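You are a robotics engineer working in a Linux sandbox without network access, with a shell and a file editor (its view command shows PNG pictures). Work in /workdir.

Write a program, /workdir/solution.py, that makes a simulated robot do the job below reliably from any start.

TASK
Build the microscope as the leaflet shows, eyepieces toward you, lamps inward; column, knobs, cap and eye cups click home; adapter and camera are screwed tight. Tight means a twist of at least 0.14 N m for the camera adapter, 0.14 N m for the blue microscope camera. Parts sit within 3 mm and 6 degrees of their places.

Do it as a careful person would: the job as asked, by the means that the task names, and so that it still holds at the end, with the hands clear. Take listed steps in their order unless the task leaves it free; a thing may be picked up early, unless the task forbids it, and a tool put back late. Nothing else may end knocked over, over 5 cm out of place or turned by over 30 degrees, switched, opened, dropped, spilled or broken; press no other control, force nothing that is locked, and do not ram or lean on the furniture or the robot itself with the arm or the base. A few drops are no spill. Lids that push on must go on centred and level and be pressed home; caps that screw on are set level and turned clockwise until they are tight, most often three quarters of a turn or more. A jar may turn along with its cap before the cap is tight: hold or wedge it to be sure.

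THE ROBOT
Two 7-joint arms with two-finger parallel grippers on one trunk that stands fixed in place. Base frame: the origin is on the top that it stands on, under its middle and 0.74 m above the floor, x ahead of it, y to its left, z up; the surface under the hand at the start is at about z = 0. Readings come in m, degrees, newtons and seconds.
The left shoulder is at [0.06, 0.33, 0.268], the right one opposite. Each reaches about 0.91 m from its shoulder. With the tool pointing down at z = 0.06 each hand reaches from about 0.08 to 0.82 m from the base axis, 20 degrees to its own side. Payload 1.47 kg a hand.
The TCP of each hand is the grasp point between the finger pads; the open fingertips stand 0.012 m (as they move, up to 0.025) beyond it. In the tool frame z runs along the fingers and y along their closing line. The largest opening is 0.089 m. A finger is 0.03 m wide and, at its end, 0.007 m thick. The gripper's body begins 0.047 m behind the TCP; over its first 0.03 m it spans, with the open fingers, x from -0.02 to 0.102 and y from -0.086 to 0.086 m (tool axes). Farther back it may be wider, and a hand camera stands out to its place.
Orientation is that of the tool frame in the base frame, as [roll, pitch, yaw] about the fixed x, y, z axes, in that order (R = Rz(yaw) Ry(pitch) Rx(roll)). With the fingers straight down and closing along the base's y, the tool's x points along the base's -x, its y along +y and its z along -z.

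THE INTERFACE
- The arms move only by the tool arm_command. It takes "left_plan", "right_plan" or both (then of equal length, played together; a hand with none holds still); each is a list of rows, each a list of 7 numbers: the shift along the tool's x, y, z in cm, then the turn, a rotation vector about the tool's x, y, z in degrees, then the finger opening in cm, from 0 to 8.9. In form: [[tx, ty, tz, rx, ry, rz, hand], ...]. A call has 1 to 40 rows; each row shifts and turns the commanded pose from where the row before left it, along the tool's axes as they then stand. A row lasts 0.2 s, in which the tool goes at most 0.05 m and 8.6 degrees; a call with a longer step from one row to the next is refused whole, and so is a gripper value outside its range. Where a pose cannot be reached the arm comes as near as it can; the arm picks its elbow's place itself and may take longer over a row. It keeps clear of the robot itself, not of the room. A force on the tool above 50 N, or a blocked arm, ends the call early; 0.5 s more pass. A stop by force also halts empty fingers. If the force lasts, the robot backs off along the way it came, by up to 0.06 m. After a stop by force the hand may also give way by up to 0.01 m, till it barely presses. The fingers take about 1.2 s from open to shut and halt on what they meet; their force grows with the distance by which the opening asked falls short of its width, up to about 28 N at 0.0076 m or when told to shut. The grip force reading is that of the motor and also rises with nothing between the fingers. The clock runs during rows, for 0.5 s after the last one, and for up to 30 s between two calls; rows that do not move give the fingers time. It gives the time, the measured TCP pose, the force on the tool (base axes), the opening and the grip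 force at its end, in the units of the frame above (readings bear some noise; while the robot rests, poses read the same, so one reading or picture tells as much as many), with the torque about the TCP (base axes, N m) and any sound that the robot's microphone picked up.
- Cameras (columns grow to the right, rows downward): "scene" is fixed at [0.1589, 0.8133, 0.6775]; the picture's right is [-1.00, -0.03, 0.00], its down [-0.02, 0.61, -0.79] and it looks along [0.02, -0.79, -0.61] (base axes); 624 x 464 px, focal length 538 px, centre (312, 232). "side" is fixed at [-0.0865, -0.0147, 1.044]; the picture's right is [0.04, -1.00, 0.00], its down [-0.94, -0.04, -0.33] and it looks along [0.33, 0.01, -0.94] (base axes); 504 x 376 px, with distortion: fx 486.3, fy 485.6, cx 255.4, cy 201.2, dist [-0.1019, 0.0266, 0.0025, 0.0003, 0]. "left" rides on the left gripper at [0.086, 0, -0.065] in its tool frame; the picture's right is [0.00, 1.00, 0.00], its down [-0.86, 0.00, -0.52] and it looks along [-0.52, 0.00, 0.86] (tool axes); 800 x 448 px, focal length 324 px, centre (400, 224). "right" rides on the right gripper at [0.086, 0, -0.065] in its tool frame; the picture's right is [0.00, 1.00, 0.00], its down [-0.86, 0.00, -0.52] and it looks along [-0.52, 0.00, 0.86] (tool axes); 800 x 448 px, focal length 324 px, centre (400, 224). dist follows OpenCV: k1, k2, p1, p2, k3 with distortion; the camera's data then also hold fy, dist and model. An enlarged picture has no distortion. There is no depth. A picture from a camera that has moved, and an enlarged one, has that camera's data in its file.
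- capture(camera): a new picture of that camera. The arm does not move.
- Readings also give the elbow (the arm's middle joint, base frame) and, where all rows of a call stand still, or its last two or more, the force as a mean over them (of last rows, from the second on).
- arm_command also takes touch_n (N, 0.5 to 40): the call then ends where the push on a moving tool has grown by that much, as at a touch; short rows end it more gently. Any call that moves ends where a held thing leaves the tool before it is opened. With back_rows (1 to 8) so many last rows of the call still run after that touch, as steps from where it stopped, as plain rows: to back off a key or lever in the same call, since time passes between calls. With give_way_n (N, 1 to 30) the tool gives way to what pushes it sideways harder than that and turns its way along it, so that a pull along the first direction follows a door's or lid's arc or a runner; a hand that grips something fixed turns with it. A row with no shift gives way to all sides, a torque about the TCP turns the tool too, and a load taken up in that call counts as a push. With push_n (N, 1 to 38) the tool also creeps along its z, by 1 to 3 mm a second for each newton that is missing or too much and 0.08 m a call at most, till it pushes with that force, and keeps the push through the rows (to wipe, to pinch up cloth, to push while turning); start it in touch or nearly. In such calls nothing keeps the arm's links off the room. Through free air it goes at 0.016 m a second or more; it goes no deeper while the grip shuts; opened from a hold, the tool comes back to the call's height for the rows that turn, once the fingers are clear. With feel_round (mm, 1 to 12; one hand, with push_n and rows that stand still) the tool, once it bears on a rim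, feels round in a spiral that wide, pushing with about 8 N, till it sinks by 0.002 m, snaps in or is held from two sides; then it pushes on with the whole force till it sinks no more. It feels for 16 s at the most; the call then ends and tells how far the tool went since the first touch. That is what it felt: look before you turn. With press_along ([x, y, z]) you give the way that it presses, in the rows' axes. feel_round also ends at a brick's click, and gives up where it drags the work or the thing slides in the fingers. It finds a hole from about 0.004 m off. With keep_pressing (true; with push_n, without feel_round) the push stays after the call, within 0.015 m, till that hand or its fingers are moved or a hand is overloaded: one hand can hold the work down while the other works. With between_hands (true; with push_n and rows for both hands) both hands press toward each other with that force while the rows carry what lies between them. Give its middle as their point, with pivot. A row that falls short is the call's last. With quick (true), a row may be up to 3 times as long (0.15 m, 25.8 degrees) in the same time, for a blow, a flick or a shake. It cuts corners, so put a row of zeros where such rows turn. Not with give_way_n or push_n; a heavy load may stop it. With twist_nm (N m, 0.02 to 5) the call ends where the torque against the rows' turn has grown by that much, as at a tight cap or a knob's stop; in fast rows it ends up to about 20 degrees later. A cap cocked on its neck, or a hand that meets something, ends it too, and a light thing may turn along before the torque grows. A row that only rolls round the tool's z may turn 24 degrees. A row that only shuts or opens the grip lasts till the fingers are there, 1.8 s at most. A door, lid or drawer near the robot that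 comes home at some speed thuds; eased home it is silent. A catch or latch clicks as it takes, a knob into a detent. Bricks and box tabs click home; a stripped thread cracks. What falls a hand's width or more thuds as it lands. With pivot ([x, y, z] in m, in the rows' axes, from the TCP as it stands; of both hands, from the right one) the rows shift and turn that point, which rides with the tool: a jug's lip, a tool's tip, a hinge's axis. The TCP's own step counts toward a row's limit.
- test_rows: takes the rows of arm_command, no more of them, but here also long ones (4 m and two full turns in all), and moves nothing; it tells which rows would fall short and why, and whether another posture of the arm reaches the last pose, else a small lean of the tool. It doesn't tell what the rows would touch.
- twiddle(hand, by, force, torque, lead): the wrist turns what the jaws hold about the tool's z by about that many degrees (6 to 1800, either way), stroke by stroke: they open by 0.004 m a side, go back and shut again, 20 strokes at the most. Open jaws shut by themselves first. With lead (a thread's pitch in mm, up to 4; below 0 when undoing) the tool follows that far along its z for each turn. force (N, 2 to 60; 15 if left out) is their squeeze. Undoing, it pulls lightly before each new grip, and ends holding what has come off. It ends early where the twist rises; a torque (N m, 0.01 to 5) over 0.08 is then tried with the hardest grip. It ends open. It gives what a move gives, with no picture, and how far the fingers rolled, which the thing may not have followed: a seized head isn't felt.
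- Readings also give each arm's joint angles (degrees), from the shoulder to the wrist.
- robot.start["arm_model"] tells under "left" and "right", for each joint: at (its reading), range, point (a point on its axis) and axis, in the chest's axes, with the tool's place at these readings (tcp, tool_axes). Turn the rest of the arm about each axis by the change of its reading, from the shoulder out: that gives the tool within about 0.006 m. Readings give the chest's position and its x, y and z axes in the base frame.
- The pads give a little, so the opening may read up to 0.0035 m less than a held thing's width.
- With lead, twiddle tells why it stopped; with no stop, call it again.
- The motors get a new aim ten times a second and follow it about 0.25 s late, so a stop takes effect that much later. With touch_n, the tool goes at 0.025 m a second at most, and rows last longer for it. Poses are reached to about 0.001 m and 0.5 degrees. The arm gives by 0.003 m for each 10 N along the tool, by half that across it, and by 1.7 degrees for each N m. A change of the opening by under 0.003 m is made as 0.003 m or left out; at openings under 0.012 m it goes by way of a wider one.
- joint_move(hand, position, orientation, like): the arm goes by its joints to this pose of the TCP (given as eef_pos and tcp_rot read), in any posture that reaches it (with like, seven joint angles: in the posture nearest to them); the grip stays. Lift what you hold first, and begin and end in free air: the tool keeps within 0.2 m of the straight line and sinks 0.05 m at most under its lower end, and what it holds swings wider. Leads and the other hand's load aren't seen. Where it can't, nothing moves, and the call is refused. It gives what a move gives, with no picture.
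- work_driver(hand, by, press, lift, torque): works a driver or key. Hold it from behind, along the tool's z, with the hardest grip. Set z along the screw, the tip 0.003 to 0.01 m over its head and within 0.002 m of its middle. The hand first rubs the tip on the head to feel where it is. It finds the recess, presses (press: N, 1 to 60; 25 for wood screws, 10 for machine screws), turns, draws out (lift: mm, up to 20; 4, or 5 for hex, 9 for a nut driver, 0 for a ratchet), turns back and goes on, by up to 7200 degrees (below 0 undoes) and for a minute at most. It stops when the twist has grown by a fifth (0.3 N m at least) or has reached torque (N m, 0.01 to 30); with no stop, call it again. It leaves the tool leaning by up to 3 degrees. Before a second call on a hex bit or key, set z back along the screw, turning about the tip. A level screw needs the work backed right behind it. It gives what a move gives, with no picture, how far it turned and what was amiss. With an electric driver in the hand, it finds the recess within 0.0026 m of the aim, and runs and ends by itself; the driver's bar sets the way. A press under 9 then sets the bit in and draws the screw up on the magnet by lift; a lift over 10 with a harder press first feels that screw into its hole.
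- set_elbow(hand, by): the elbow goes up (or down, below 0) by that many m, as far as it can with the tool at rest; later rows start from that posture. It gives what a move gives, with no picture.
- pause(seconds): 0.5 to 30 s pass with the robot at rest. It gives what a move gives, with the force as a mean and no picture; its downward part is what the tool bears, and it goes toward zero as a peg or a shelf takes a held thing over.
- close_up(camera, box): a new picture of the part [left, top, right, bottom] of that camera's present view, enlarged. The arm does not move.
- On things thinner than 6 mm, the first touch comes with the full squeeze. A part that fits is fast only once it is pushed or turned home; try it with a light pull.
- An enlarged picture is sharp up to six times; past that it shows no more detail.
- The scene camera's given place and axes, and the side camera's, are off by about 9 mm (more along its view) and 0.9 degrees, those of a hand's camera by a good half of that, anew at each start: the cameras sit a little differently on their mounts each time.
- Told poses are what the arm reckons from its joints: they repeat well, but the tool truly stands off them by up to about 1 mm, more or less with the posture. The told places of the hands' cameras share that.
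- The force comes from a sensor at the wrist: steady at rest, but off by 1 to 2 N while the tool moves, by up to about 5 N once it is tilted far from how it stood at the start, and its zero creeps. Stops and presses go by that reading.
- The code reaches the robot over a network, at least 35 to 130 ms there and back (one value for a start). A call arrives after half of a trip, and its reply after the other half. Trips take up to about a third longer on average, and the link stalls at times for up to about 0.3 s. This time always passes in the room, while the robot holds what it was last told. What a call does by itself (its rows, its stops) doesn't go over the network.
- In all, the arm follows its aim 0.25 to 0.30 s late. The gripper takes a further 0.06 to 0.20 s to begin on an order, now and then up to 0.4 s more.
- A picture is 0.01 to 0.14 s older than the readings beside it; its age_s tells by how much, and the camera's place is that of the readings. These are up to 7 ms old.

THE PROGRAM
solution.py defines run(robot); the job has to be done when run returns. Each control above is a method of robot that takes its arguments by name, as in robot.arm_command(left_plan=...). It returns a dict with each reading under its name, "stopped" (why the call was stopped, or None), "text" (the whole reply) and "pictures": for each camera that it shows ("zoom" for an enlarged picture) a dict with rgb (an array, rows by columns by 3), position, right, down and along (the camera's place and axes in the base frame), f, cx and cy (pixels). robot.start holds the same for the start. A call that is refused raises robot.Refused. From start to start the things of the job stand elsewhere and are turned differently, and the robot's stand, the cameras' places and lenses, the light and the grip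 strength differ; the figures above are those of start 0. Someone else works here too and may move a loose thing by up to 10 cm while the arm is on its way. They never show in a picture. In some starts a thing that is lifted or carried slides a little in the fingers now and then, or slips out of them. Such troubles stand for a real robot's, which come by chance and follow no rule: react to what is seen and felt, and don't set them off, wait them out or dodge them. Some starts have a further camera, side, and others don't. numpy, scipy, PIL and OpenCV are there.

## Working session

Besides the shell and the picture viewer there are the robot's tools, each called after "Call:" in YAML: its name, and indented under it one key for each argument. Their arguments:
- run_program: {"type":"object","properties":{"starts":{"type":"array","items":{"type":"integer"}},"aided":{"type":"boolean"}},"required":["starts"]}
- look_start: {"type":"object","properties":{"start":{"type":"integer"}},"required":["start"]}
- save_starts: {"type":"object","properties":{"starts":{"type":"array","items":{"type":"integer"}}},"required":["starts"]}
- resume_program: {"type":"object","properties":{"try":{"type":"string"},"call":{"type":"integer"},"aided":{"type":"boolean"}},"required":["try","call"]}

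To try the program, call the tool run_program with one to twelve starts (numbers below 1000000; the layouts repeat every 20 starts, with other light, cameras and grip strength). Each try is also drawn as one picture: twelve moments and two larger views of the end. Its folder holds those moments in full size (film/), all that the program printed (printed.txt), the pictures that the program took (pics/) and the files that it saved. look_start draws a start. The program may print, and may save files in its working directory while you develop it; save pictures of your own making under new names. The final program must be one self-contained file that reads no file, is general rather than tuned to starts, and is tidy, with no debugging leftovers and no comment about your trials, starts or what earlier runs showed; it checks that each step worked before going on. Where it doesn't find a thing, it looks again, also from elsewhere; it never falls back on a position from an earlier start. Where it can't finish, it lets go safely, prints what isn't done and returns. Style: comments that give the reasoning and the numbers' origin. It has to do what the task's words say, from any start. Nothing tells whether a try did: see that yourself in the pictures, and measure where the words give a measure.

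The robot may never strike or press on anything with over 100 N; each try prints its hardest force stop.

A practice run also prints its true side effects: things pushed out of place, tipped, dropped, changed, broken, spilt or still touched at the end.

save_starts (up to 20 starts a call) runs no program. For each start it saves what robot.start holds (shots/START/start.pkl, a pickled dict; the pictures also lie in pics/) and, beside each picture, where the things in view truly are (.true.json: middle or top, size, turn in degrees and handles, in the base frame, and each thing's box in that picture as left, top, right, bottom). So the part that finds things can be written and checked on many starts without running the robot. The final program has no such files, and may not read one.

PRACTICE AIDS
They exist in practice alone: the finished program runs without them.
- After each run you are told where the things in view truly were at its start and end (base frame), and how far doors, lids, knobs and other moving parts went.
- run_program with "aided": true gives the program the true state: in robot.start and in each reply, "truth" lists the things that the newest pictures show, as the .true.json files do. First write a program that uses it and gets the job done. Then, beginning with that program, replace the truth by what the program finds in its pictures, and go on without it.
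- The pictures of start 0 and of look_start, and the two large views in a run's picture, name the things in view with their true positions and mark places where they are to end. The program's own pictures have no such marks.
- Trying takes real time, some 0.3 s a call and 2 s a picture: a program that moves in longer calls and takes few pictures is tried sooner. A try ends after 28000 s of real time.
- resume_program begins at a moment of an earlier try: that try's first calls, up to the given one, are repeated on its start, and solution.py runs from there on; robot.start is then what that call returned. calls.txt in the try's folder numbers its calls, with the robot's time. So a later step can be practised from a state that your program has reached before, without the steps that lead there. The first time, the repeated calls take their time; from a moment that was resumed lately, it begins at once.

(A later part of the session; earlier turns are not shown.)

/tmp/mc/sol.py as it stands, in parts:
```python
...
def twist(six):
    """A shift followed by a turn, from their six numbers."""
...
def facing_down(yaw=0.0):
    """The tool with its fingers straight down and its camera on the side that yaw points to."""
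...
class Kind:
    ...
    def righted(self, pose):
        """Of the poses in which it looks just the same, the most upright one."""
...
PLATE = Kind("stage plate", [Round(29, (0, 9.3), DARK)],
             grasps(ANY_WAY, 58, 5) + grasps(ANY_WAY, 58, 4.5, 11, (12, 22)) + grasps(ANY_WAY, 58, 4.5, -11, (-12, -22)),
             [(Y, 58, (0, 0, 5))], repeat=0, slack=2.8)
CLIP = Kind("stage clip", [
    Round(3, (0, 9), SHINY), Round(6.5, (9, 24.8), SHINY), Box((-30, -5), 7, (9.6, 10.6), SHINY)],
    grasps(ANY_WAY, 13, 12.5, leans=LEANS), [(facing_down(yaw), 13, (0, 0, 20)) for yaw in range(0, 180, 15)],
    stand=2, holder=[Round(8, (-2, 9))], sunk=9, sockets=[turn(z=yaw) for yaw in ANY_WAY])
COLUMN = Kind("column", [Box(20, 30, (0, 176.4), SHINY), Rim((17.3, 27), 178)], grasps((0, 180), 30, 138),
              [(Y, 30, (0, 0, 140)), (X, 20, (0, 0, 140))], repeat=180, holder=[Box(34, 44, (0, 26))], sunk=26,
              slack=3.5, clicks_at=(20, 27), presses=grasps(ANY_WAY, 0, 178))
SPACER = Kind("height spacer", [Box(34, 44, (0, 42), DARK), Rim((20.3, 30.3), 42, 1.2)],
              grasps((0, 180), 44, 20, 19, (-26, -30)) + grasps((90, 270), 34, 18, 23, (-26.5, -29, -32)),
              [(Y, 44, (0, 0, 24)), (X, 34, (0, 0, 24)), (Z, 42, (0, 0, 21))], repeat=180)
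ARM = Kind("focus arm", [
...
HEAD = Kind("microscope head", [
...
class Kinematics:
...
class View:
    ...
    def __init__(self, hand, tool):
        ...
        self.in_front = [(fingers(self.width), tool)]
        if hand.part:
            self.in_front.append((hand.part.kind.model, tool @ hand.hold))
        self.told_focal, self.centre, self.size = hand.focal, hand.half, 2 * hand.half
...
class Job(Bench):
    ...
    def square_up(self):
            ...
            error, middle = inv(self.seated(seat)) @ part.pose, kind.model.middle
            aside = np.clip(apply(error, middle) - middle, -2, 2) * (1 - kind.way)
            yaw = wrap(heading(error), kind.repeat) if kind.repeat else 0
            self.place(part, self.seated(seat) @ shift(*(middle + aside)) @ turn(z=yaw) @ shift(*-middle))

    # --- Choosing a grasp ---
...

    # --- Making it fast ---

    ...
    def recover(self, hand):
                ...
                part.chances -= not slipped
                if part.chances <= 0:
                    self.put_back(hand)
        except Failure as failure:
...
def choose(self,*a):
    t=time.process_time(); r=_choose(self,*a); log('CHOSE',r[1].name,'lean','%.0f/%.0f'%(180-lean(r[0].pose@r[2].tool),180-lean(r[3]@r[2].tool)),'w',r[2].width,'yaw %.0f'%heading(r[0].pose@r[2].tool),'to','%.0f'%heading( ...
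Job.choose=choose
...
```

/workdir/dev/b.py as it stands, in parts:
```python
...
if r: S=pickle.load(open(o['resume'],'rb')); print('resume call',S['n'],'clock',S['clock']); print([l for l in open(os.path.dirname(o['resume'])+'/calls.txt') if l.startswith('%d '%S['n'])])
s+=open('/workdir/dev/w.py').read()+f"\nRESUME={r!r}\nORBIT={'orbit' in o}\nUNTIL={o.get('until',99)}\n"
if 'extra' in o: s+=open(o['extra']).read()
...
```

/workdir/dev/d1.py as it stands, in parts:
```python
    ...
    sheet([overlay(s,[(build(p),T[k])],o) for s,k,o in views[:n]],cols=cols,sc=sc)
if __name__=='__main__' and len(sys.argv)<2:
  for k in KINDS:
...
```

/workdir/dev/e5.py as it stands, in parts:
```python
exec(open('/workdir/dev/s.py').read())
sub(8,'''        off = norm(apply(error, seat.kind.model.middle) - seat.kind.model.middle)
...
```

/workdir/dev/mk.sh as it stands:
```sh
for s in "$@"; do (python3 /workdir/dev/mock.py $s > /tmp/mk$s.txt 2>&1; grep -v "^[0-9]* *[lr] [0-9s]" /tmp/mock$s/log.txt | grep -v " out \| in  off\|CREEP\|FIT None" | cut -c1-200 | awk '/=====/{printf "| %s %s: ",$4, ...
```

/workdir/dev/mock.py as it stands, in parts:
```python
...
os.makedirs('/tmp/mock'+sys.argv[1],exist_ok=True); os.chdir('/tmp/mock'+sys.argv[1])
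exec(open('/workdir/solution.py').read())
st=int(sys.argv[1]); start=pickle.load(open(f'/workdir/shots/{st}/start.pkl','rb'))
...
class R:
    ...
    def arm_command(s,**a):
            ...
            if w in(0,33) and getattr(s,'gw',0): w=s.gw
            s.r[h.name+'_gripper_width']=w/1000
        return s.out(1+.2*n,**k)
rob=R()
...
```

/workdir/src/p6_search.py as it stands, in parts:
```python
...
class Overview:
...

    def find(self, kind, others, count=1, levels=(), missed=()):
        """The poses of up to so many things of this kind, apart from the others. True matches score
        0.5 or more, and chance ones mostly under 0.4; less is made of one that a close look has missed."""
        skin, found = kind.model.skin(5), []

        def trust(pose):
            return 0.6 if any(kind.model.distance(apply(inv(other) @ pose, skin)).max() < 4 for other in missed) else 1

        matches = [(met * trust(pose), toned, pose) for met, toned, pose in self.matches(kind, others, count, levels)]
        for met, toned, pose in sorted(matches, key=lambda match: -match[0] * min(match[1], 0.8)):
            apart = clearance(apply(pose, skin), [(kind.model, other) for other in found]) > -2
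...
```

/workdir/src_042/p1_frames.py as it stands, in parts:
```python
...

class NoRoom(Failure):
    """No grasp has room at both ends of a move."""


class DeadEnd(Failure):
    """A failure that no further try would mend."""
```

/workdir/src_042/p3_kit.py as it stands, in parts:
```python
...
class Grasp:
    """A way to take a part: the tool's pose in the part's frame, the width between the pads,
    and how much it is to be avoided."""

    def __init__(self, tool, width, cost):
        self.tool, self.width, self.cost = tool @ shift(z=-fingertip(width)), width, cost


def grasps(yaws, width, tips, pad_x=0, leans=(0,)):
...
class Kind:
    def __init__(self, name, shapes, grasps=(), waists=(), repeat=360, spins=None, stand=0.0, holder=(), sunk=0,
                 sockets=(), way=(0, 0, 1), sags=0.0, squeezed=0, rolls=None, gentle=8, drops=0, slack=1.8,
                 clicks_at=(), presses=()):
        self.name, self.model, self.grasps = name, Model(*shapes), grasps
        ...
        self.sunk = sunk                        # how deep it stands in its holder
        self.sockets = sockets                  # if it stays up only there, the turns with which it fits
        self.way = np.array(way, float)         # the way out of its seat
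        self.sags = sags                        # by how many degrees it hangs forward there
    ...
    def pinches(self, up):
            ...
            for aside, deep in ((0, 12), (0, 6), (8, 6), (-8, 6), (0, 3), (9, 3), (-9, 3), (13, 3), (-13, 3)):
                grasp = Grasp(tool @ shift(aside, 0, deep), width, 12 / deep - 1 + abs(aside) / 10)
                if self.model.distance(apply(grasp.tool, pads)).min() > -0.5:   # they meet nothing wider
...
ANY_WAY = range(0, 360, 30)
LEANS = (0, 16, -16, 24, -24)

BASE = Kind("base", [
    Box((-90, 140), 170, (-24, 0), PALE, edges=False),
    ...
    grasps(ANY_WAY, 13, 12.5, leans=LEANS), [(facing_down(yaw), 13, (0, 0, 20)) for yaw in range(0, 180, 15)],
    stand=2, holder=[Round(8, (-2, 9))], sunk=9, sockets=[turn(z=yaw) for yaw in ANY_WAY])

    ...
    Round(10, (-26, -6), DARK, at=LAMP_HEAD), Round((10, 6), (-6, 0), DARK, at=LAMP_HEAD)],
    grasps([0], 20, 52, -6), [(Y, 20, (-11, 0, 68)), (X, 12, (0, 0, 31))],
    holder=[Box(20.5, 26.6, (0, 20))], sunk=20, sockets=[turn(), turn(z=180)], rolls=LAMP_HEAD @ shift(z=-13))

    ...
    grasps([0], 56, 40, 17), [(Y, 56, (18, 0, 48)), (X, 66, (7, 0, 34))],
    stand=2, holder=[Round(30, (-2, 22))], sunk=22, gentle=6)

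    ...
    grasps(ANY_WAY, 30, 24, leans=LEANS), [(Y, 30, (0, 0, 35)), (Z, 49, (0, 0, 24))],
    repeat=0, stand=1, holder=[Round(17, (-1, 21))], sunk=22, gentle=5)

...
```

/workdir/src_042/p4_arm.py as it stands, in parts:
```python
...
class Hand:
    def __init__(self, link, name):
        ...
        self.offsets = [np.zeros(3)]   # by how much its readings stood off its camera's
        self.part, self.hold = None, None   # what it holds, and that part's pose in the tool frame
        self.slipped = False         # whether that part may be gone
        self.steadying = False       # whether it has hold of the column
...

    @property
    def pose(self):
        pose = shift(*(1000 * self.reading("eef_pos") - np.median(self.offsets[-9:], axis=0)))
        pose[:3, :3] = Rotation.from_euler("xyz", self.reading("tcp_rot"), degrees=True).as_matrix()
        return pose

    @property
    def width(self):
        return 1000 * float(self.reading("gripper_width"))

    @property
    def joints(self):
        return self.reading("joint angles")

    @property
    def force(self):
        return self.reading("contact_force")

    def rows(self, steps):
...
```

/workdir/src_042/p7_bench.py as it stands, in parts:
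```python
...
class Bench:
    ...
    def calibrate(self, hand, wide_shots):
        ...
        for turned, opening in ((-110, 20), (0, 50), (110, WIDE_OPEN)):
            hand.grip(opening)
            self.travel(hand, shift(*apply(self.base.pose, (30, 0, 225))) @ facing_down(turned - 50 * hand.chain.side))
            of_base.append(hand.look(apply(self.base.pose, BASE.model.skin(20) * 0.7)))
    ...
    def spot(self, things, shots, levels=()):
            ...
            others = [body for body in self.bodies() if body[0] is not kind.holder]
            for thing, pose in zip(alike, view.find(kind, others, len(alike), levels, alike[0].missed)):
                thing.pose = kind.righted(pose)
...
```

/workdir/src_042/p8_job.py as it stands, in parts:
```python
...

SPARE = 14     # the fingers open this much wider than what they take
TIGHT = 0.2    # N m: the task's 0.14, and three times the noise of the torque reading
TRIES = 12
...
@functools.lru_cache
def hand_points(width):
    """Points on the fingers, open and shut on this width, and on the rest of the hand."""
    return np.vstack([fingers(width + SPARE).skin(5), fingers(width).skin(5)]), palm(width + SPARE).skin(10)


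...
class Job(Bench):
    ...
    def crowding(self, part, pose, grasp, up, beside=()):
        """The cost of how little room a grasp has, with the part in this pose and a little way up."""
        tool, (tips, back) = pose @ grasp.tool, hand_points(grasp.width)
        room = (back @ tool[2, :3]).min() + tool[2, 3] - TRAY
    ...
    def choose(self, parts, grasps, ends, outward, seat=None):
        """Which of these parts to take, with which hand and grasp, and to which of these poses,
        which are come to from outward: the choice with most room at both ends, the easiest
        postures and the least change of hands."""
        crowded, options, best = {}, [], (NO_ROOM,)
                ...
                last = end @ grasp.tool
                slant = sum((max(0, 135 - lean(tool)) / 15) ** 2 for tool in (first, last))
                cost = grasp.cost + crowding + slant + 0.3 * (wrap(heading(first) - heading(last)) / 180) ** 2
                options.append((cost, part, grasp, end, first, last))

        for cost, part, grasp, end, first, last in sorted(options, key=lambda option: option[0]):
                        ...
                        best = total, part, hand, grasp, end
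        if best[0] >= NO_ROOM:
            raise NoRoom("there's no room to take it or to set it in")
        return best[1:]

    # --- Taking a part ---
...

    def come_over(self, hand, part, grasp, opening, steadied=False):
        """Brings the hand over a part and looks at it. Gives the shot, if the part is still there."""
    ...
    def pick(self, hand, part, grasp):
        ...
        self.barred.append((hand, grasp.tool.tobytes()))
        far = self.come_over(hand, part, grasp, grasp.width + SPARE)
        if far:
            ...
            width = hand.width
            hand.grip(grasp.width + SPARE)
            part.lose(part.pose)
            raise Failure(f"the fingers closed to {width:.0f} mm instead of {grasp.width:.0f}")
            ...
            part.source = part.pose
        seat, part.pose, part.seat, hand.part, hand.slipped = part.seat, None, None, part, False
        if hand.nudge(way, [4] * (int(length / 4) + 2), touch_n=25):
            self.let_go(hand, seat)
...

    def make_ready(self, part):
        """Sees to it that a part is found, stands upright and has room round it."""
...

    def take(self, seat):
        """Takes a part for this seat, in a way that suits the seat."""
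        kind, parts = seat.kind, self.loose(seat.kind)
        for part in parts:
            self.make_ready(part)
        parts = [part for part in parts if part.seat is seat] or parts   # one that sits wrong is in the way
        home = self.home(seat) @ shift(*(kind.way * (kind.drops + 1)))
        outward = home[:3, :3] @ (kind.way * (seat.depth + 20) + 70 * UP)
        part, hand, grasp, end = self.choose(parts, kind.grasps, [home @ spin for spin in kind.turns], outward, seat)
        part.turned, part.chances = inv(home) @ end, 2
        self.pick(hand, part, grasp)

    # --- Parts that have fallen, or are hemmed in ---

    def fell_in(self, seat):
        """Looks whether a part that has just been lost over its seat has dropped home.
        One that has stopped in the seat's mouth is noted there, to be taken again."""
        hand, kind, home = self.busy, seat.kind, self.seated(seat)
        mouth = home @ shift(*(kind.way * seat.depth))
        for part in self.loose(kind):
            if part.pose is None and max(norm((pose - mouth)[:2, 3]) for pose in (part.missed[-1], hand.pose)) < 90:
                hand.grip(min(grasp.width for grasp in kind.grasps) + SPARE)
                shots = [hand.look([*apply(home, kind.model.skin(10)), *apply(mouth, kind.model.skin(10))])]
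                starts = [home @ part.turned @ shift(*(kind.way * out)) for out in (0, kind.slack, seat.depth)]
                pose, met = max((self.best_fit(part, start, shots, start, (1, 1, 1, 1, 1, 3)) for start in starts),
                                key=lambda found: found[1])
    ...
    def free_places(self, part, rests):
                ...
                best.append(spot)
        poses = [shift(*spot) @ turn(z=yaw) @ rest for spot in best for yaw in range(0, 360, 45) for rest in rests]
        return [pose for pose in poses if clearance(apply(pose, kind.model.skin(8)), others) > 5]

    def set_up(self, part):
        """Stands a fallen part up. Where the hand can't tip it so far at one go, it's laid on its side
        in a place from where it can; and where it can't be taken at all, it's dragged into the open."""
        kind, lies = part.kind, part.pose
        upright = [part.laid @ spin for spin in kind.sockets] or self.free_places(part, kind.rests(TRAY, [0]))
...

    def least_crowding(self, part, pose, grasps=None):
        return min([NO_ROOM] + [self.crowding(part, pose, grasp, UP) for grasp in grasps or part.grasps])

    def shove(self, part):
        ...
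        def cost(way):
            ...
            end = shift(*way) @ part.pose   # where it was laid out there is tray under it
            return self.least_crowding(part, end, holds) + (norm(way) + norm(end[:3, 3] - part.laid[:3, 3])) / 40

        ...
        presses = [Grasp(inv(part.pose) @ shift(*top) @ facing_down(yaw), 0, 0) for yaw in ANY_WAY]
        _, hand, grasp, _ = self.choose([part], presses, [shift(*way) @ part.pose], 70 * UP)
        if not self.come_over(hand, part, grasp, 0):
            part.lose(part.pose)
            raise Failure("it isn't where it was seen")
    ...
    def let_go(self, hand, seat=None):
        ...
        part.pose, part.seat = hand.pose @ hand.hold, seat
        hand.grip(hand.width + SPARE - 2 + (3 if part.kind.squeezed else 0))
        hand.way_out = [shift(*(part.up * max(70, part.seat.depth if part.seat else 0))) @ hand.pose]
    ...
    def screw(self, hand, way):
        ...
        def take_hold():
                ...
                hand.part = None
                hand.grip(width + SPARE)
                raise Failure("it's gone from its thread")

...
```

```bash
cd /workdir; cat > /tmp/e2.py <<'E'
exec(open('/workdir/dev/s.py').read())
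# --- trust moves to the thing
sub(6,'''    def find(self, kind, others, count=1, levels=(), missed=()):
        """The poses of up to so many things of this kind, apart from the others. True matches score
        0.5 or more, and chance ones mostly under 0.4; less is made of one that a close look has missed."""
        skin, found = kind.model.skin(5), []

        def trust(pose):
            return 0.6 if any(kind.model.distance(apply(inv(other) @ pose, skin)).max() < 4 for other in missed) else 1

        matches = [(met * trust(pose), toned, pose) for met, toned, pose in self.matches(kind, others, count, levels)]
''','''    def find(self, kind, others, count=1, levels=(), doubted=lambda pose: False):
        """The poses of up to so many things of this kind, apart from the others. True matches score
        0.5 or more, and chance ones mostly under 0.4; less is made of one in a doubted pose."""
        skin, found = kind.model.skin(5), []
        matches = [(met * (0.6 if doubted(pose) else 1), toned, pose)
                   for met, toned, pose in self.matches(kind, others, count, levels)]
''')
sub(7,"view.find(kind, others, len(alike), levels, alike[0].missed)","view.find(kind, others, len(alike), levels, alike[0].unlikely)")
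sub(7,'''    @property
    def grasps(self):
        return self.kind.pinches(tuple(self.pose[2, :3].round(2))) if self.fallen else self.kind.grasps

    def lose(self, last):
        self.pose, self.seat = None, None
        self.missed.append(last)
''','''    @property
    def pinches(self):
        return self.kind.pinches(tuple(self.pose[2, :3].round(2)))

    def lose(self, last):
        self.pose, self.seat = None, None
        self.missed.append(last)

    def in_holder(self, pose):
        return bool(self.kind.holder) and norm((pose - self.laid)[:2, 3]) < 8

    def unlikely(self, pose):
        """Whether a close look has missed it in this pose, or it couldn't stay up like that."""
        model = self.kind.model
        if self.missed and not self.kind.stands and lean(pose) < 25 and not self.in_holder(pose):
            return True
        return any(model.distance(apply(inv(other) @ pose, model.skin(5))).max() < 4 for other in self.missed)
''')
# --- kit
sub(3,'''    """A way to take a part: the tool's pose in the part's frame, the width between the pads,
    and how much it is to be avoided."""

    def __init__(self, tool, width, cost):
        self.tool, self.width, self.cost = tool @ shift(z=-fingertip(width)), width, cost
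''','''    """A way to take a part: the tool's pose in the part's frame, the width between the pads,
    how much it is to be avoided, and how much wider the fingers open for it."""

    def __init__(self, tool, width, cost, spare=14):
        self.tool, self.width, self.cost = tool @ shift(z=-fingertip(width)), width, cost
        self.opening = width + spare
''')
sub(3,'''                 sockets=(), way=(0, 0, 1), sags=0.0, squeezed=0, rolls=None, gentle=8, drops=0, slack=1.8,
                 clicks_at=(), presses=()):''','''                 sockets=(), stands=True, way=(0, 0, 1), sags=0.0, squeezed=0, rolls=None, gentle=8, drops=0,
                 slack=1.8, clicks_at=(), presses=()):''')
sub(3,'''        self.sockets = sockets                  # if it stays up only there, the turns with which it fits
''','''        self.sockets = sockets                  # the turns with which it's put back there
        self.stands = stands                    # whether it stays up anywhere else
''')
sub(3,"width, 12 / deep - 1 + abs(aside) / 10)","width, 12 / deep - 1 + abs(aside) / 10, spare=8)")
sub(3,'''LEANS = (0, 16, -16, 24, -24)
''','''LEANS = (0, 16, -16, 24, -24)
ANY_TURN, HALF_TURNS = [turn(z=yaw) for yaw in ANY_WAY], [turn(), turn(z=180)]
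''')
sub(3,"sunk=9, sockets=[turn(z=yaw) for yaw in ANY_WAY])","sunk=9, sockets=ANY_TURN, stands=False)")
sub(3,"sunk=20, sockets=[turn(), turn(z=180)], rolls=","sunk=20, sockets=HALF_TURNS, stands=False, rolls=")
sub(3,"    grasps([0], 20, 52, -6), [(Y, 20, (-11, 0, 68)), (X, 12, (0, 0, 31))],",
      "    grasps([0], 20, 52, -6),\n    [(Y, 20, (-11, 0, 68)), *[(closing, width, (0, 0, z)) for closing, width in ((X, 12), (Y, 18)) for z in (10, 29)]],")
sub(3,"stand=2, holder=[Round(30, (-2, 22))], sunk=22, gentle=6)","stand=2, holder=[Round(30, (-2, 22))], sunk=22, sockets=ANY_TURN, gentle=6)")
sub(3,"holder=[Round(17, (-1, 21))], sunk=22, gentle=5)","holder=[Round(17, (-1, 21))], sunk=22, sockets=ANY_TURN, gentle=5)")
sub(4,'''        self.part, self.hold = None, None   # what it holds, and that part's pose in the tool frame
''','''        self.part, self.grasp = None, None   # what it holds, and how it took that
        self.hold = None             # that part's pose in the tool frame
''')
# --- job
sub(8,"SPARE = 14     # the fingers open this much wider than what they take\n","")
sub(8,'''def hand_points(width):
    """Points on the fingers, open and shut on this width, and on the rest of the hand."""
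    return np.vstack([fingers(width + SPARE).skin(5), fingers(width).skin(5)]), palm(width + SPARE).skin(10)
''','''def hand_points(width, opening):
    """Points on the fingers, so far open and shut on this width, and on the rest of the hand."""
    return np.vstack([fingers(opening).skin(5), fingers(width).skin(5)]), palm(opening).skin(10)
''')
sub(8,"hand_points(grasp.width)","hand_points(grasp.width, grasp.opening)")
sub(8,'''    def come_over(self, hand, part, grasp, opening, steadied=False):''','''    def come_over(self, hand, part, grasp, opening, steadied=False):''')
sub(8,"far = self.come_over(hand, part, grasp, grasp.width + SPARE)","far = self.come_over(hand, part, grasp, grasp.opening)")
sub(8,"            hand.grip(grasp.width + SPARE)\n            part.lose(part.pose)","            hand.grip(grasp.opening)\n            part.lose(part.pose)")
sub(8,"        seat, part.pose, part.seat, hand.part, hand.slipped = part.seat, None, None, part, False\n",
      "        seat, part.pose, part.seat = part.seat, None, None\n        hand.part, hand.grasp, hand.slipped = part, grasp, False\n")
sub(8,"hand.grip(min(grasp.width for grasp in kind.grasps) + SPARE)","hand.grip(min(grasp.opening for grasp in kind.grasps))")
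sub(8,"hand.grip(hand.width + SPARE - 2 + (3 if part.kind.squeezed else 0))","hand.grip(hand.grasp.opening - 2)")
sub(8,"                hand.grip(width + SPARE)\n","                hand.grip(hand.grasp.opening)\n")
E
python3 /tmp/e2.py; grep -n "SPARE\|\.grasps" src/*.py; sed -n 70,120p dev/mock.py
```

```text
src/p3_kit.py:32:        self.name, self.model, self.grasps = name, Model(*shapes), grasps
src/p8_job.py:241:        part, hand, grasp, end = self.choose(parts, kind.grasps, [home @ spin for spin in kind.turns], outward, seat)
src/p8_job.py:254:                hand.grip(min(grasp.opening for grasp in kind.grasps))
src/p8_job.py:292:                return self.choose([part], part.grasps, ends, 45 * UP)
src/p8_job.py:314:        return min([NO_ROOM] + [self.crowding(part, pose, grasp, UP) for grasp in grasps or part.grasps])
src/p8_job.py:319:        gap, holds = min(1, clearance(skin, others) - 2), part.grasps[::len(part.grasps) // 40 + 1]
       2:[(403.7,314,0),(391,-178,0),(387,-62,0),(221,289,0),(370,402,0),(334,-291,-2),(268,243,-3),(351,241,14),(316,-74,0),(198,-292,0),(269,-292,0)],
       3:[(403.7,314,0),(391,-178,0),(391,-73,0),(204,264,0),(370,402,0),(337,-274,17),(309,235,167),(376,232,169),(314,-83,0),(199,-293,0),(261,-280,0)],
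       8:[(403.7,314,0),(391,-178,0),(388,-77,0),(211,249,0),(370,402,0),(389,-281,-3),(297,225,5),(374,245,22),(320,-74,0),(201,-278,0),(291,-287,0)]}[st]
    P=P[:9]+[(272,-148,90),(272,-214,90),(198,-148,0),(198,-214,0)]+P[9:]+[(190,-78,90),(256,-61,-90),(215,335,0),(215,390,0)]
    for t,p in zip(J.things[1:],P): t.pose=shift(p[0],p[1],t.kind.stand)@turn(z=p[2])
    for t in J.things: t.laid=t.pose
    if st==2: J.things[4].laid=shift(199,250,4)
    J.fixtures+=[(t.kind.holder,t.pose) for t in J.things if t.kind.holder]
Job.survey=survey
run(rob); print(rob.r['clock'],D.n)
```

```bash
cd /workdir; cat > /tmp/e3.py <<'E'
exec(open('/workdir/dev/s.py').read())
sub(1,'''class NoRoom(Failure):
    """No grasp has room at both ends of a move."""


''','')
sub(8,'''        which are come to from outward: the choice with most room at both ends, the easiest
        postures and the least change of hands."""''','''        which are come to from outward: the choice with most room at both ends, the easiest
        postures and the least change of hands. Gives nothing where there's no room."""''')
sub(8,'''                slant = sum((max(0, 135 - lean(tool)) / 15) ** 2 for tool in (first, last))
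                cost = grasp.cost + crowding + slant + 0.3 * (wrap(heading(first) - heading(last)) / 180) ** 2
                options.append((cost, part, grasp, end, first, last))
''','''                if last[2, 2] < -0.2:   # the fingers still point downward
                    slant = sum((max(0, 135 - lean(tool)) / 15) ** 2 for tool in (first, last))
                    cost = grasp.cost + crowding + slant + 0.3 * (wrap(heading(first) - heading(last)) / 180) ** 2
                    options.append((cost, part, grasp, end, first, last))
''')
sub(8,'''        if best[0] >= NO_ROOM:
            raise NoRoom("there's no room to take it or to set it in")
        return best[1:]
''','''        return best[1:]
''')
between(8,"    def make_ready(self, part):","    # --- Parts that have fallen",'''    def take(self, seat):
        """Takes a part for this seat, in a way that suits the seat. If need be, it's moved first."""
        kind, parts = seat.kind, self.loose(seat.kind)
        for part in parts:
            if part.pose is None:
                self.find_again(part)
            if not (part.seat or part.fallen or kind.holder) and self.least_crowding(part, part.pose, kind.grasps) > HEMMED_IN:
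                self.shove(part)
        parts = [part for part in parts if part.seat is seat] or parts   # one that sits wrong is in the way
        home = self.home(seat) @ shift(*(kind.way * (kind.drops + 1)))
        goal = [home @ spin for spin in kind.turns], home[:3, :3] @ (kind.way * (seat.depth + 20) + 70 * UP), seat
        for _ in range(5):
            choice = self.choose([part for part in parts if not part.fallen], kind.grasps, *goal)
            if not (choice or kind.stands):   # what can't be stood up anywhere goes straight to its seat
                choice = self.choose(parts[:1], parts[0].pinches, *goal)
            if choice or parts[0].seat:
                break
            self.set_up(parts[0], goal)
        if not choice:
            raise DeadEnd(f"there's no room to take the {seat.name} and set it in")
        part, hand, grasp, end = choice
        part.turned, part.chances = inv(home) @ end, 2
        self.pick(hand, part, grasp)

''')
between(8,"    def set_up(self, part):","    def least_crowding(",'''    def set_up(self, part, goal):
        """Stands a part up in its holder or in the open. Where the hand can't tip it so far at one go,
        it's laid in a place from where it can; and where it can't be taken at all, it's dragged."""
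        kind, lies = part.kind, part.pose

        def move(start, goals):
            part.pose = start
            choice = next(filter(None, (self.choose([part], part.pinches, *goal) for goal in goals if goal[0])), None)
            part.pose = lies
            return choice

        others = [body for body in self.bodies(part) if body[0] is not kind.holder]
        sockets = self.roomy(part, [part.laid @ spin for spin in kind.sockets if not part.in_holder(lies)], others)
        upright = [(sockets, 45 * UP), (self.free_places(part, kind.rests(TRAY, [0])) * kind.stands, 45 * UP)]
        as_it_lies = self.free_places(part, [kind.resting(lies, TRAY)])
        halfway, spins = as_it_lies, [turn()]
        if not 60 < lean(lies) < 120:
            halfway, spins = self.free_places(part, kind.rests(TRAY, [90], 90)), kind.spins

        choice = None
        if self.least_crowding(part, lies, part.pinches) < NO_ROOM:
            choice = move(lies, upright)
            for pose in halfway:
                if not choice and move(pose, upright + [goal] * (not kind.stands)):
                    choice = move(lies, [([pose @ spin for spin in spins], 45 * UP)])
            choice = choice or move(lies, [(as_it_lies, 45 * UP)])
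        if choice:
            _, hand, grasp, end = choice
            part.chances = 0
            self.pick(hand, part, grasp)
            self.put_down(hand, end)
        else:
            self.shove(part)

''')
sub(8,'''    def least_crowding(self, part, pose, grasps=None):
        return min([NO_ROOM] + [self.crowding(part, pose, grasp, UP) for grasp in grasps or part.grasps])
''','''    def least_crowding(self, part, pose, grasps):
        return min([NO_ROOM] + [self.crowding(part, pose, grasp, UP) for grasp in grasps])
''')
sub(8,'''        poses = [shift(*spot) @ turn(z=yaw) @ rest for spot in best for yaw in range(0, 360, 45) for rest in rests]
        return [pose for pose in poses if clearance(apply(pose, kind.model.skin(8)), others) > 5]
''','''        poses = [shift(*spot) @ turn(z=yaw) @ rest for spot in best for yaw in range(0, 360, 45) for rest in rests]
        return self.roomy(part, poses, others)

    def roomy(self, part, poses, others):
        skin = part.kind.model.skin(8)
        return [pose for pose in poses if clearance(apply(pose, skin), others) > 5]
''')
sub(8,'''        gap, holds = min(1, clearance(skin, others) - 2), part.grasps[::len(part.grasps) // 40 + 1]
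''','''        gap, holds = min(1, clearance(skin, others) - 2), part.pinches if part.fallen else part.kind.grasps
''')
sub(8,"self.least_crowding(part, end, holds) +","self.least_crowding(part, end, holds[::len(holds) // 40 + 1]) +")
sub(8,'''        _, hand, grasp, _ = self.choose([part], presses, [shift(*way) @ part.pose], 70 * UP)
        if not self.come_over(hand, part, grasp, 0):
''','''        choice = self.choose([part], presses, [shift(*way) @ part.pose], 70 * UP)
        if not choice:
            part.lose(part.pose)   # it may have been seen wrongly
            raise Failure("there's no room to get at it")
        _, hand, grasp, _ = choice
        if not self.come_over(hand, part, grasp):
''')
sub(8,"    def come_over(self, hand, part, grasp, opening, steadied=False):","    def come_over(self, hand, part, grasp, steadied=False):")
sub(8,"        hand.grip(opening)\n        self.travel(hand, shift(*(70 * part.up))","        hand.grip(grasp.opening)\n        self.travel(hand, shift(*(70 * part.up))")
sub(8,"far = self.come_over(hand, part, grasp, grasp.opening)","far = self.come_over(hand, part, grasp)")
E
python3 /tmp/e3.py; grep -n "put_back\|presses\|come_over\|self.choose" src/*.py
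```

```text
src/p3_kit.py:31:                 slack=1.8, clicks_at=(), presses=()):
src/p3_kit.py:50:        self.presses = presses                  # how the fingertips can stand on it for that
src/p3_kit.py:106:              slack=3.5, clicks_at=(20, 27), presses=grasps(ANY_WAY, 0, 178))
src/p3_kit.py:122:           repeat=180, slack=4.5, clicks_at=(18, 25, 32), presses=grasps(ANY_WAY, 0, 14))
src/p3_kit.py:170:    presses=[press for pad_x, tilt in ((0, 0), (13, 24), (-13, -24)) for press in grasps(ANY_WAY, 27, 18, pad_x, [tilt])])
src/p8_job.py:165:    def come_over(self, hand, part, grasp, steadied=False):
src/p8_job.py:186:        far = self.come_over(hand, part, grasp)
src/p8_job.py:232:            choice = self.choose([part for part in parts if not part.fallen], kind.grasps, *goal)
src/p8_job.py:234:                choice = self.choose(parts[:1], parts[0].pinches, *goal)
src/p8_job.py:290:            choice = next(filter(None, (self.choose([part], part.pinches, *goal) for goal in goals if goal[0])), None)
src/p8_job.py:333:        presses = [Grasp(inv(part.pose) @ shift(*top) @ facing_down(yaw), 0, 0) for yaw in ANY_WAY]
src/p8_job.py:334:        choice = self.choose([part], presses, [shift(*way) @ part.pose], 70 * UP)
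src/p8_job.py:339:        if not self.come_over(hand, part, grasp):
src/p8_job.py:521:    def put_back(self, hand):
src/p8_job.py:560:        _, hand, grasp, _ = self.choose([part], seat.kind.presses, [part.pose], 70 * part.up, seat)
src/p8_job.py:562:        if not self.come_over(hand, part, grasp, grasp.width, seat.steadied):
src/p8_job.py:799:                    self.put_back(hand)
src/p8_job.py:843:                    self.put_back(hand)
```

```bash
cd /workdir; cat > /tmp/e4.py <<'E'
exec(open('/workdir/dev/s.py').read())
sub(8,"    def come_over(self, hand, part, grasp, steadied=False):","    def come_over(self, hand, part, grasp, opening, steadied=False):")
sub(8,"        hand.grip(grasp.opening)\n        self.travel(hand, shift(*(70 * part.up))","        hand.grip(opening)\n        self.travel(hand, shift(*(70 * part.up))")
sub(8,"far = self.come_over(hand, part, grasp)","far = self.come_over(hand, part, grasp, grasp.opening)")
sub(8,"if not self.come_over(hand, part, grasp):","if not self.come_over(hand, part, grasp, 0):")
sub(8,"facing_down(yaw), 0, 0) for yaw in ANY_WAY]","facing_down(yaw), 0, 0, spare=0) for yaw in ANY_WAY]")
between(8,"        for _ in range(5):\n            choice = self.choose([part for","        part, hand, grasp, end = choice",'''        for moves_left in range(5, -1, -1):
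            part, choice = parts[0], self.choose([part for part in parts if not part.fallen], kind.grasps, *goal)
            if not choice and part.fallen and not kind.stands:   # what can't be stood up goes straight to its seat
                choice = self.choose([part], part.pinches, *goal)
            if choice:
                break
            if part.seat or not part.fallen and self.least_crowding(part, part.pose, kind.grasps) < HEMMED_IN:
                raise Failure("there's no room to set it in")
            if not moves_left:
                raise DeadEnd(f"the {seat.name} can't be stood up")
            self.set_up(part, goal)
''')
sub(8,'''        _, hand, grasp, _ = self.choose([part], seat.kind.presses, [part.pose], 70 * part.up, seat)
''','''        choice = self.choose([part], seat.kind.presses, [part.pose], 70 * part.up, seat)
        if not choice:
            raise Failure(f"there's no room to press the {seat.name}")
        _, hand, grasp, _ = choice
''')
between(8,"    def put_back(self, hand):","    # --- Making it fast",'''    def put_down(self, hand, pose):
        """Sets the part down on the tray, or in its holder there."""
        part = hand.part
        sunk = part.kind.sunk * (part.in_holder(pose) and lean(part.kind.righted(pose)) < 10)

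        def tool(up):
            return shift(z=up) @ pose @ inv(hand.hold)

        if not self.on_own_side(hand, pose):
            self.park(self.other(hand))
        self.travel(hand, tool(sunk + 40), tool(0))
        hand.way_out = [hand.pose]
        self.check_hold(hand)
        hand.move(tool(sunk + 11), stride=4, touch_n=6)
        with contextlib.suppress(Failure):   # wherever it has come to bear, it's looked at before it's taken again
            self.slide_in(hand, pose, UP, sunk, 3)
        self.let_go(hand)
        part.pose = part.kind.righted(pose)
        hand.withdraw()

''')
sub(8,"                if part.chances <= 0:\n                    self.put_back(hand)","                if part.chances <= 0:\n                    self.put_down(hand, part.source)")
sub(8,"                if hand.part:\n                    self.put_back(hand)","                if hand.part:\n                    self.put_down(hand, hand.part.source)")
sub('dev/w.py',"t=time.process_time(); r=_choose(self,*a); log(","t=time.process_time(); r=_choose(self,*a); r and log(")
E
python3 /tmp/e4.py
cat > dev/mc.py <<'E'
"""mc.py seed n [step...] : does the planner find a way to use a dropped part?  seed 'real' = poses seen in 042"""
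import sys,os,pickle,time,glob
src=open('/workdir/dev/mock.py').read()
ARGS=sys.argv[1:]; sys.argv=[0,'0']
exec(src[:src.index('run(rob)')].replace('/workdir/solution.py','/tmp/mc/sol.py'))
log=lambda *a:None
Job.choose=_choose
rng=np.random.default_rng(0 if ARGS[0]=='real' else int(ARGS[0]))
def stable(kind):
    skin=kind.model.skin(3); c=kind.model.middle.copy()
    if kind is CLIP: c=np.array([-1.,0,15])
    if kind is KNOB: c=np.array([8.,0,0])
    if kind is ARM: c=np.array([-40.,0,26])
    if kind is HEAD: c=np.array([-3.,0,48])
    d=rng.normal(size=3)+np.array([0,0,-.5]); d/=norm(d)
    h=lambda d:((skin-c)@d).max()
    for s in [.1]*150+[.02]*150:
        e=d+s*rng.normal(size=3); e/=norm(e)
        if h(e)<h(d): d=e
    T=np.eye(4); T[:3,:3]=Rotation.align_vectors([[0,0,-1]],[d])[0].as_matrix()
    if kind in(PLATE,SPACER,COLUMN) and T[2,2]<-.5: T=T@turn(x=180)
    if kind.repeat==0 or kind is KNOB: T=min((T@(turn(x=a) if kind is KNOB else turn(z=a)) for a in range(360)),key=lambda T:abs(T[2,1]))
    T=turn(z=rng.uniform(0,360))@T@shift(*-c); return shift(z=-apply(T,skin)[:,2].min())@T
def scene(i,P=None,lay=None):
    global st
    st=int(rng.choice([0,1,3,8])) if lay is None else lay; D.job=J=Job(rob); J.sweep=lambda *a:[]; J.calibrate=lambda *a:0; J.survey()
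    for seat in STEPS[:i+1]:
        part=[t for t in J.things if t.kind is seat.kind and t.parent is None][0]
        if seat is STEPS[i]: break
        part.pose=J.seated(seat); part.seat=seat; part.parent=J.built[seat.on]; J.built[seat.name]=part
    a,b=apply(part.laid,part.kind.model.middle)[:2],J.home(seat)[:2,3]; skin=part.kind.model.skin(5); part.pose=None; on=False
    if P is None:
        while 1:
            xy=a+rng.choice([0,0,rng.uniform(0,.9)])*(b-a)+rng.normal(size=2)*30; on=170<xy[0]<400 and 5<xy[1]<175
            P=shift(*xy,24.2 if on else 4)@stable(part.kind)
            if clearance(apply(P,skin),J.bodies())>0.1: break
        if rng.random()<.4 and not on:
            w=turn(z=rng.uniform(0,360))[:3,0]
            for _ in range(40):
                if clearance(apply(shift(*w)@P,skin),J.bodies())<.3: break
                P=shift(*w)@P
    part.pose=part.kind.righted(P); return J,part,on
class Done(Exception): pass
def trial(i,*a):
    J,part,on=scene(i,*a); moves=[]; t=time.time()
    def route(hand,goal,*on):
        Hand.reach=lambda h,*g,**k:rob.set(h.name,g[-1],h.chain.solve(g[-1],h.joints) if h.chain.solve(g[-1],h.joints) is not None else h.joints); J.link.readings.update(rob.r)
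        r0=Hand.reach
        def rr(h,*g,**k): r0(h,*g); J.link.readings.update(rob.r)
        Hand.reach=rr; J.park(J.other(hand)); J.travel(hand,goal,*on)
    def pick(hand,p,g):
        moves.append('%s%d'%(hand.name[0],180-lean(p.pose@g.tool))); J.barred.append((hand,g.tool.tobytes())); J.busy=hand
        rob.r[hand.name+'_gripper_width']=g.opening/1000
        route(hand,shift(z=70)@p.pose@g.tool,p.pose@g.tool); Hand.reach(hand,shift(z=10)@p.pose@g.tool); hand.part,hand.hold,p.source,p.pose=p,inv(g.tool),p.pose,None
    def put_down(hand,pose):
        p=hand.part
        try: route(hand,shift(z=40+p.kind.sunk*p.in_holder(pose))@pose@inv(hand.hold),pose@inv(hand.hold))
        except Failure: pose=p.source; raise
        finally: p.pose=p.kind.righted(pose); hand.part=None
        moves.append('>%d%s '%(lean(p.pose),'h'*p.in_holder(pose)))
    J.pick,J.put_down=pick,put_down
    def shove(p,_s=J.shove):
        J.come_over=lambda *a:True; J.touch_down=lambda *a:0; Hand.move=lambda *a,**k:0; Hand.withdraw=lambda *a:0; _s(p); moves.append('S ')
    J.shove=shove; Hand.withdraw=lambda *a:0; l=lean(part.pose); p0=apply(part.pose,part.kind.model.middle); ok=False
    for seat in [s for s in STEPS[i:] if s.kind is part.kind]:
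        for _ in range(4):
            try:
                J.take(seat); h=J.busy; p=h.part; end=J.home(seat)@p.turned
                try: route(h,end@shift(*(p.kind.way*(seat.depth+20)+70*inv(end)[:3,2]))@inv(h.hold),end@inv(h.hold))
                except Failure: p.pose=p.source; raise
                finally: h.part=None
                p.pose,p.seat,p.parent=end,seat,J.built[seat.on]; J.built[seat.name]=p; moves.append('=%d '%(180-lean(end@inv(h.hold)))); ok=p is part; break
            except Failure as e:
                moves.append('[%s]'%str(e)[:18]); J.busy.part=None
                if isinstance(e,DeadEnd) or part.pose is None: break
        if ok or seat.name not in J.built: break
    return ('' if ok else 'FAIL(%d,%d)'%tuple(p0[:2]))+'%d%s:'%(l,'b'*int(on))+''.join(moves)+'%.0fs'%(time.time()-t)
if __name__=='__main__':
  if ARGS[0]=='real':
    C=[(9,twist([238.4,-186.3,14.2,75.7,59.5,57.4]),3),(6,twist([123.3,-41.3,18.7,-9.6,86.3,8.3]),3),(6,twist([213.3,-103.8,21,0,0,-65.2]),0),(9,twist([233.9,-235.8,10.4,29.4,-65.7,41.2]),0),
       (12,twist([360,-153.2,22.8,-2.1,-63.4,-3.2]),0),(8,twist([338.3,263.5,18.1,-4.6,-179.2,-2.9]),0),(1,shift(214,345,10.6)@turn(x=-90),0),(1,shift(328,358,28.8)@turn(x=180),0)]
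    for k in map(int,ARGS[1:]): _print(k,STEPS[C[k][0]].name,trial(*C[k]),flush=True)
  else:
    for i in [int(x) for x in ARGS[2:]] or [0,1,3,4,5,6,8,9,11,12,13,14,15,17]:
        _print(STEPS[i].name,' | '.join(trial(i) for k in range(int(ARGS[1]))),flush=True)
E
mkdir -p /tmp/mc; python3 dev/b.py; cp solution.py /tmp/mc/sol.py; export OMP_NUM_THREADS=1 OPENBLAS_NUM_THREADS=1; timeout 400 python3 dev/mc.py real 0 1 2 3 & timeout 400 python3 dev/mc.py real 4 5 6 7; wait
```

```text
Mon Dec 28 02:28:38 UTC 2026Traceback (most recent call last):
  File "/workdir/dev/mc.py", line 82, in <module>
    for k in map(int,ARGS[1:]): _print(k,STEPS[C[k][0]].name,trial(*C[k]),flush=True)
                                                             ~~~~~^^^^^^^
  File "/workdir/dev/mc.py", line 68, in trial
    J.take(seat); h=J.busy; p=h.part; end=J.home(seat)@p.turned
    ~~~~~~^^^^^^
  File "<string>", line 1631, in take
  File "<string>", line 1705, in set_up
  File "/workdir/dev/mc.py", line 60, in put_down
    moves.append('>%d%s '%(lean(p.pose),'h'*p.in_holder(pose)))
                                        ~~~^~~~~~~~~~~~~~~~~~
TypeError: can't multiply sequence by non-int of type 'numpy.bool'
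Traceback (most recent call last):
  File "/workdir/dev/mc.py", line 82, in <module>
    for k in map(int,ARGS[1:]): _print(k,STEPS[C[k][0]].name,trial(*C[k]),flush=True)
                                                             ~~~~~^^^^^^^
  File "/workdir/dev/mc.py", line 68, in trial
    J.take(seat); h=J.busy; p=h.part; end=J.home(seat)@p.turned
    ~~~~~~^^^^^^
  File "<string>", line 1631, in take
  File "<string>", line 1705, in set_up
  File "/workdir/dev/mc.py", line 60, in put_down
    moves.append('>%d%s '%(lean(p.pose),'h'*p.in_holder(pose)))
                                        ~~~^~~~~~~~~~~~~~~~~~
TypeError: can't multiply sequence by non-int of type 'numpy.bool'
```

```bash
cd /workdir; sed -i "s/'h'\*p.in_holder(pose)/'h'*int(p.in_holder(pose))/" dev/mc.py; export OMP_NUM_THREADS=1 OPENBLAS_NUM_THREADS=1; timeout 400 python3 dev/mc.py real 0 1 2 3 & timeout 400 python3 dev/mc.py real 4 5 6 7; wait
```

```text
4 head 63:l48>0h r0=0 9s
5 column cap 178:l58>90 l30>0 l0=0 8s
6 right clip 90:l24=24 l59=30 6s
0 left lamp FAIL(275,-205)90:r0=0 r15>90 l30>90 l30>90 l15>90 l15>90 [the right lamp can]183s
1 left knob 86:l0=0 l26>86 l56>0 l0=0 25s
2 left knob 0:l0=0 l0>0h r0=0 7s
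3 left lamp 70:r0=0 r19>70 l25=45 21s
7 right clip FAIL(316,358)180:l24=24 l15>180 l30>180 l30>180 l30>180 l30>180 [the left clip can']364s
```

```bash
cd /workdir; cat > /tmp/d1.py <<'E'
import sys; sys.argv=['x','real']
src=open('/workdir/dev/mc.py').read(); exec(src[:src.index("if __name__")])
J,part,_=scene(1,shift(328,358,28.8)@turn(x=180),0); lies=part.pose; kind=CLIP
t=time.time(); P=part.pinches; print(len(P),time.time()-t)
ok=[g for g in P if J.crowding(part,lies,g,UP)<NO_ROOM]; print(len(ok),time.time()-t,sorted({(int(180-lean(lies@g.tool)),int(abs(np.degrees(np.arcsin(g.tool[0,1]))))) for g in ok}))
for r in kind.rests(TRAY,[90],90):
    pose=shift(200,260,0)@r; good=[g for g in ok if J.crowding(part,pose,g,UP)<NO_ROOM and (pose@g.tool)[2,2]<-.2]; print(r[:3,0].round(1),r[2,3],len(good))
pose=shift(200,260,0)@kind.rests(TRAY,[90],90)[0]
print(sorted({(int(180-lean(pose@g.tool))) for g in P if J.crowding(part,pose,g,UP)<NO_ROOM}))
E
timeout 100 python3 /tmp/d1.py
```

```text
1944 1.8979475498199463
9 2.5232276916503906 [(0, 15), (14, 89), (15, 29), (15, 45), (15, 59), (15, 75), (15, 90), (45, 45), (59, 45)]
[ 0.  0. -1.] 10.5 0
[ 0.  1. -0.] 10.337031429181852 0
[-0.  0.  1.] 34.0 0
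[-0. -1.  0.] 10.337031429181852 0
[]
```

```bash
cd /workdir; cat > /tmp/d1.py <<'E'
import sys; sys.argv=['x','real']
src=open('/workdir/dev/mc.py').read(); exec(src[:src.index("if __name__")])
J,part,_=scene(1,shift(210,265,28.8)@turn(z=90)@turn(x=180),0); lies=part.pose; kind=CLIP
t=time.time(); P=part.pinches
ok=[g for g in P if J.crowding(part,lies,g,UP)<NO_ROOM]; print(len(ok),time.time()-t,sorted({(int(180-lean(lies@g.tool)),int(abs(np.degrees(np.arcsin(g.tool[0,1]))))) for g in ok}))
for yaw in (0,90,180,270):
  for r in kind.rests(TRAY,[90],90)[:2]:
    pose=shift(210,265,0)@turn(z=yaw)@r; good=[g for g in ok if J.crowding(part,pose,g,UP)<NO_ROOM and (pose@g.tool)[2,2]<-.2]; print(yaw,r[:3,0].round(1),r[2,3],len(good))
print([p[:3,3].round() for p in J.free_places(part,kind.rests(TRAY,[0]))][::8])
E
timeout 100 python3 /tmp/d1.py
```

```text
169 1.7747883796691895 [(0, 0), (0, 14), (0, 15), (0, 29), (0, 30), (0, 45), (0, 59), (0, 60), (0, 75), (0, 90), (14, 0), (14, 14), (14, 15), (14, 29), (14, 44), (14, 45), (14, 59), (14, 74), (15, 0), (15, 14), (15, 15), (15, 29), (15, 30), (15, 45), (15, 59), (15, 60), (15, 74), (15, 75), (15, 90), (30, 0), (30, 14), (30, 15), (30, 29), (30, 30), (30, 45), (30, 59), (30, 60), (30, 75), (30, 90), (44, 15), (44, 29), (44, 30), (44, 90), (45, 45), (45, 60), (59, 45), (59, 60)]
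0 [ 0.  0. -1.] 10.5 0
0 [ 0.  1. -0.] 10.337031429181852 0
90 [ 0.  0. -1.] 10.5 0
90 [ 0.  1. -0.] 10.337031429181852 0
180 [ 0.  0. -1.] 10.5 0
180 [ 0.  1. -0.] 10.337031429181852 0
270 [ 0.  0. -1.] 10.5 0
270 [ 0.  1. -0.] 10.337031429181852 0
[array([211., 269.,   4.]), array([298., 396.,   4.]), array([ 338., -140.,    4.])]
```

```bash
cd /workdir; cat > /tmp/e5.py <<'E'
exec(open('/workdir/dev/s.py').read())
between(8,"    def take(self, seat):","    # --- Parts that have fallen",'''    def take(self, seat):
        """Takes a part for this seat, in a way that suits the seat. If need be, it's moved first."""
        kind, parts = seat.kind, self.loose(seat.kind)
        for part in parts:
            if part.pose is None:
                self.find_again(part)
            if not (part.seat or part.fallen or kind.holder) and self.hemmed_in(part):
                self.shove(part)
        parts = [part for part in parts if part.seat is seat] or parts   # one that sits wrong is in the way
        home = self.home(seat) @ shift(*(kind.way * (kind.drops + 1)))
        outward = home[:3, :3] @ (kind.way * (seat.depth + 20) + 70 * UP)
        # What stays up only in a socket is stood in its seat, whichever way round it can be.
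        rightly, anyhow = (([home @ spin for spin in spins], outward, seat) for spins in (kind.turns, kind.sockets))
        sockets = [] if kind.stands else [rightly, anyhow]
        for moves_left in range(4, -1, -1):
            part, choice = parts[0], self.choose([part for part in parts if not part.fallen], kind.grasps, *rightly)
            choice = choice or part.fallen and self.first_move(part, part.pose, sockets)
            if choice:
                break
            if part.seat or not (part.fallen or self.hemmed_in(part)):
                raise Failure("there's no room to set it in")
            if not moves_left:
                raise DeadEnd(f"the {seat.name} can't be stood up")
            self.set_up(part, sockets)
        part, hand, grasp, end = choice
        part.turned, part.chances = inv(home) @ end, 2
        self.pick(hand, part, grasp)

''')
between(8,"    def set_up(self, part, goal):","    def least_crowding(",'''    def first_move(self, part, start, goals):
        """The choice for the first of these goals to which the part can be moved by a pinch, if it lies at start."""
        lies, part.pose = part.pose, start
        choices = (self.choose([part], part.pinches, *goal) for goal in goals if goal[0])
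        choice, part.pose = next(filter(None, choices), None), lies
        return choice

    def set_up(self, part, sockets):
        """Stands a part up in its holder or in the open. Where the hand can't tip it so far at one go, it's
        laid on its side in a place from where it can, or from where it goes into one of these sockets. Failing
        that it's tipped over, or laid in the open as it is; and where it can't be taken at all, it's dragged."""
        kind, lies, choice = part.kind, part.pose, None

        def goal(poses, spins=(turn(),)):
            return [pose @ spin for pose in poses for spin in spins], 45 * UP

        others = [body for body in self.bodies(part) if body[0] is not kind.holder]
        upright = [goal(self.roomy(part, [part.laid @ spin for spin in kind.sockets if part.fallen], others)),
                   goal(self.free_places(part, kind.rests(TRAY, [0] * kind.stands)))]
        as_it_is = self.free_places(part, [kind.resting(lies, TRAY)])
        halfway, spins = as_it_is, [turn()]
        if not 60 < lean(lies) < 120:
            halfway, spins = self.free_places(part, kind.rests(TRAY, [90], 90)), kind.spins
        tipped = self.free_places(part, kind.rests(TRAY, [115] * (lean(lies) > 120), 90))

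        if self.least_crowding(part, lies, part.pinches) < NO_ROOM:
            choice = self.first_move(part, lies, upright)
            if not choice and self.first_move(part, lies, [goal(halfway, spins)]):
                onward = (pose for pose in halfway if self.first_move(part, pose, sockets[1:] + upright))
                choice = self.first_move(part, lies, (goal([pose], spins) for pose in onward))
            choice = choice or self.first_move(part, lies, [goal(tipped, spins), goal(as_it_is)])
        if choice:
            _, hand, grasp, end = choice
            part.chances = 0
            self.pick(hand, part, grasp)
            self.put_down(hand, end)
        else:
            self.shove(part)

    def hemmed_in(self, part):
        return self.least_crowding(part, part.pose, part.kind.grasps) > HEMMED_IN

''')
sub(8,'''            aside = np.clip(apply(error, middle) - middle, -2, 2) * (1 - kind.way)
            yaw = wrap(heading(error), kind.repeat) if kind.repeat else 0
            self.place(part, self.seated(seat) @ shift(*(middle + aside)) @ turn(z=yaw) @ shift(*-middle))
''','''            turned = turn(z=wrap(heading(error), kind.repeat) if kind.repeat else 0)
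            aside = np.clip(apply(error, middle) - apply(turned, middle), -2, 2) * (1 - kind.way)
            self.place(part, self.seated(seat) @ shift(*aside) @ turned)
''')
sub(3,"        self.sockets = sockets                  # the turns with which it's put back there\n","        self.sockets = sockets                  # the turns with which it fits there\n")
sub('dev/mc.py',"ok=p is part; break","ok=p is part; moves.append('T'*int(abs(heading(p.turned))>3 and not p.kind.stands)); break")
E
python3 /tmp/e5.py; python3 dev/b.py; cp solution.py /tmp/mc/sol.py; export OMP_NUM_THREADS=1 OPENBLAS_NUM_THREADS=1; timeout 150 python3 dev/mc.py real 0 3 1 & timeout 150 python3 dev/mc.py real 7 5; wait
```

```text
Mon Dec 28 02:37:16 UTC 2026Traceback (most recent call last):
  File "/workdir/dev/mc.py", line 82, in <module>
    for k in map(int,ARGS[1:]): _print(k,STEPS[C[k][0]].name,trial(*C[k]),flush=True)
                                                             ~~~~~^^^^^^^
  File "/workdir/dev/mc.py", line 68, in trial
    J.take(seat); h=J.busy; p=h.part; end=J.home(seat)@p.turned
    ~~~~~~^^^^^^
  File "<string>", line 1633, in take
  File "<string>", line 1700, in set_up
TypeError: can't multiply sequence by non-int of type 'numpy.bool'
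Traceback (most recent call last):
  File "/workdir/dev/mc.py", line 82, in <module>
    for k in map(int,ARGS[1:]): _print(k,STEPS[C[k][0]].name,trial(*C[k]),flush=True)
                                                             ~~~~~^^^^^^^
  File "/workdir/dev/mc.py", line 68, in trial
    J.take(seat); h=J.busy; p=h.part; end=J.home(seat)@p.turned
    ~~~~~~^^^^^^
  File "<string>", line 1633, in take
  File "<string>", line 1700, in set_up
TypeError: can't multiply sequence by non-int of type 'numpy.bool'
```

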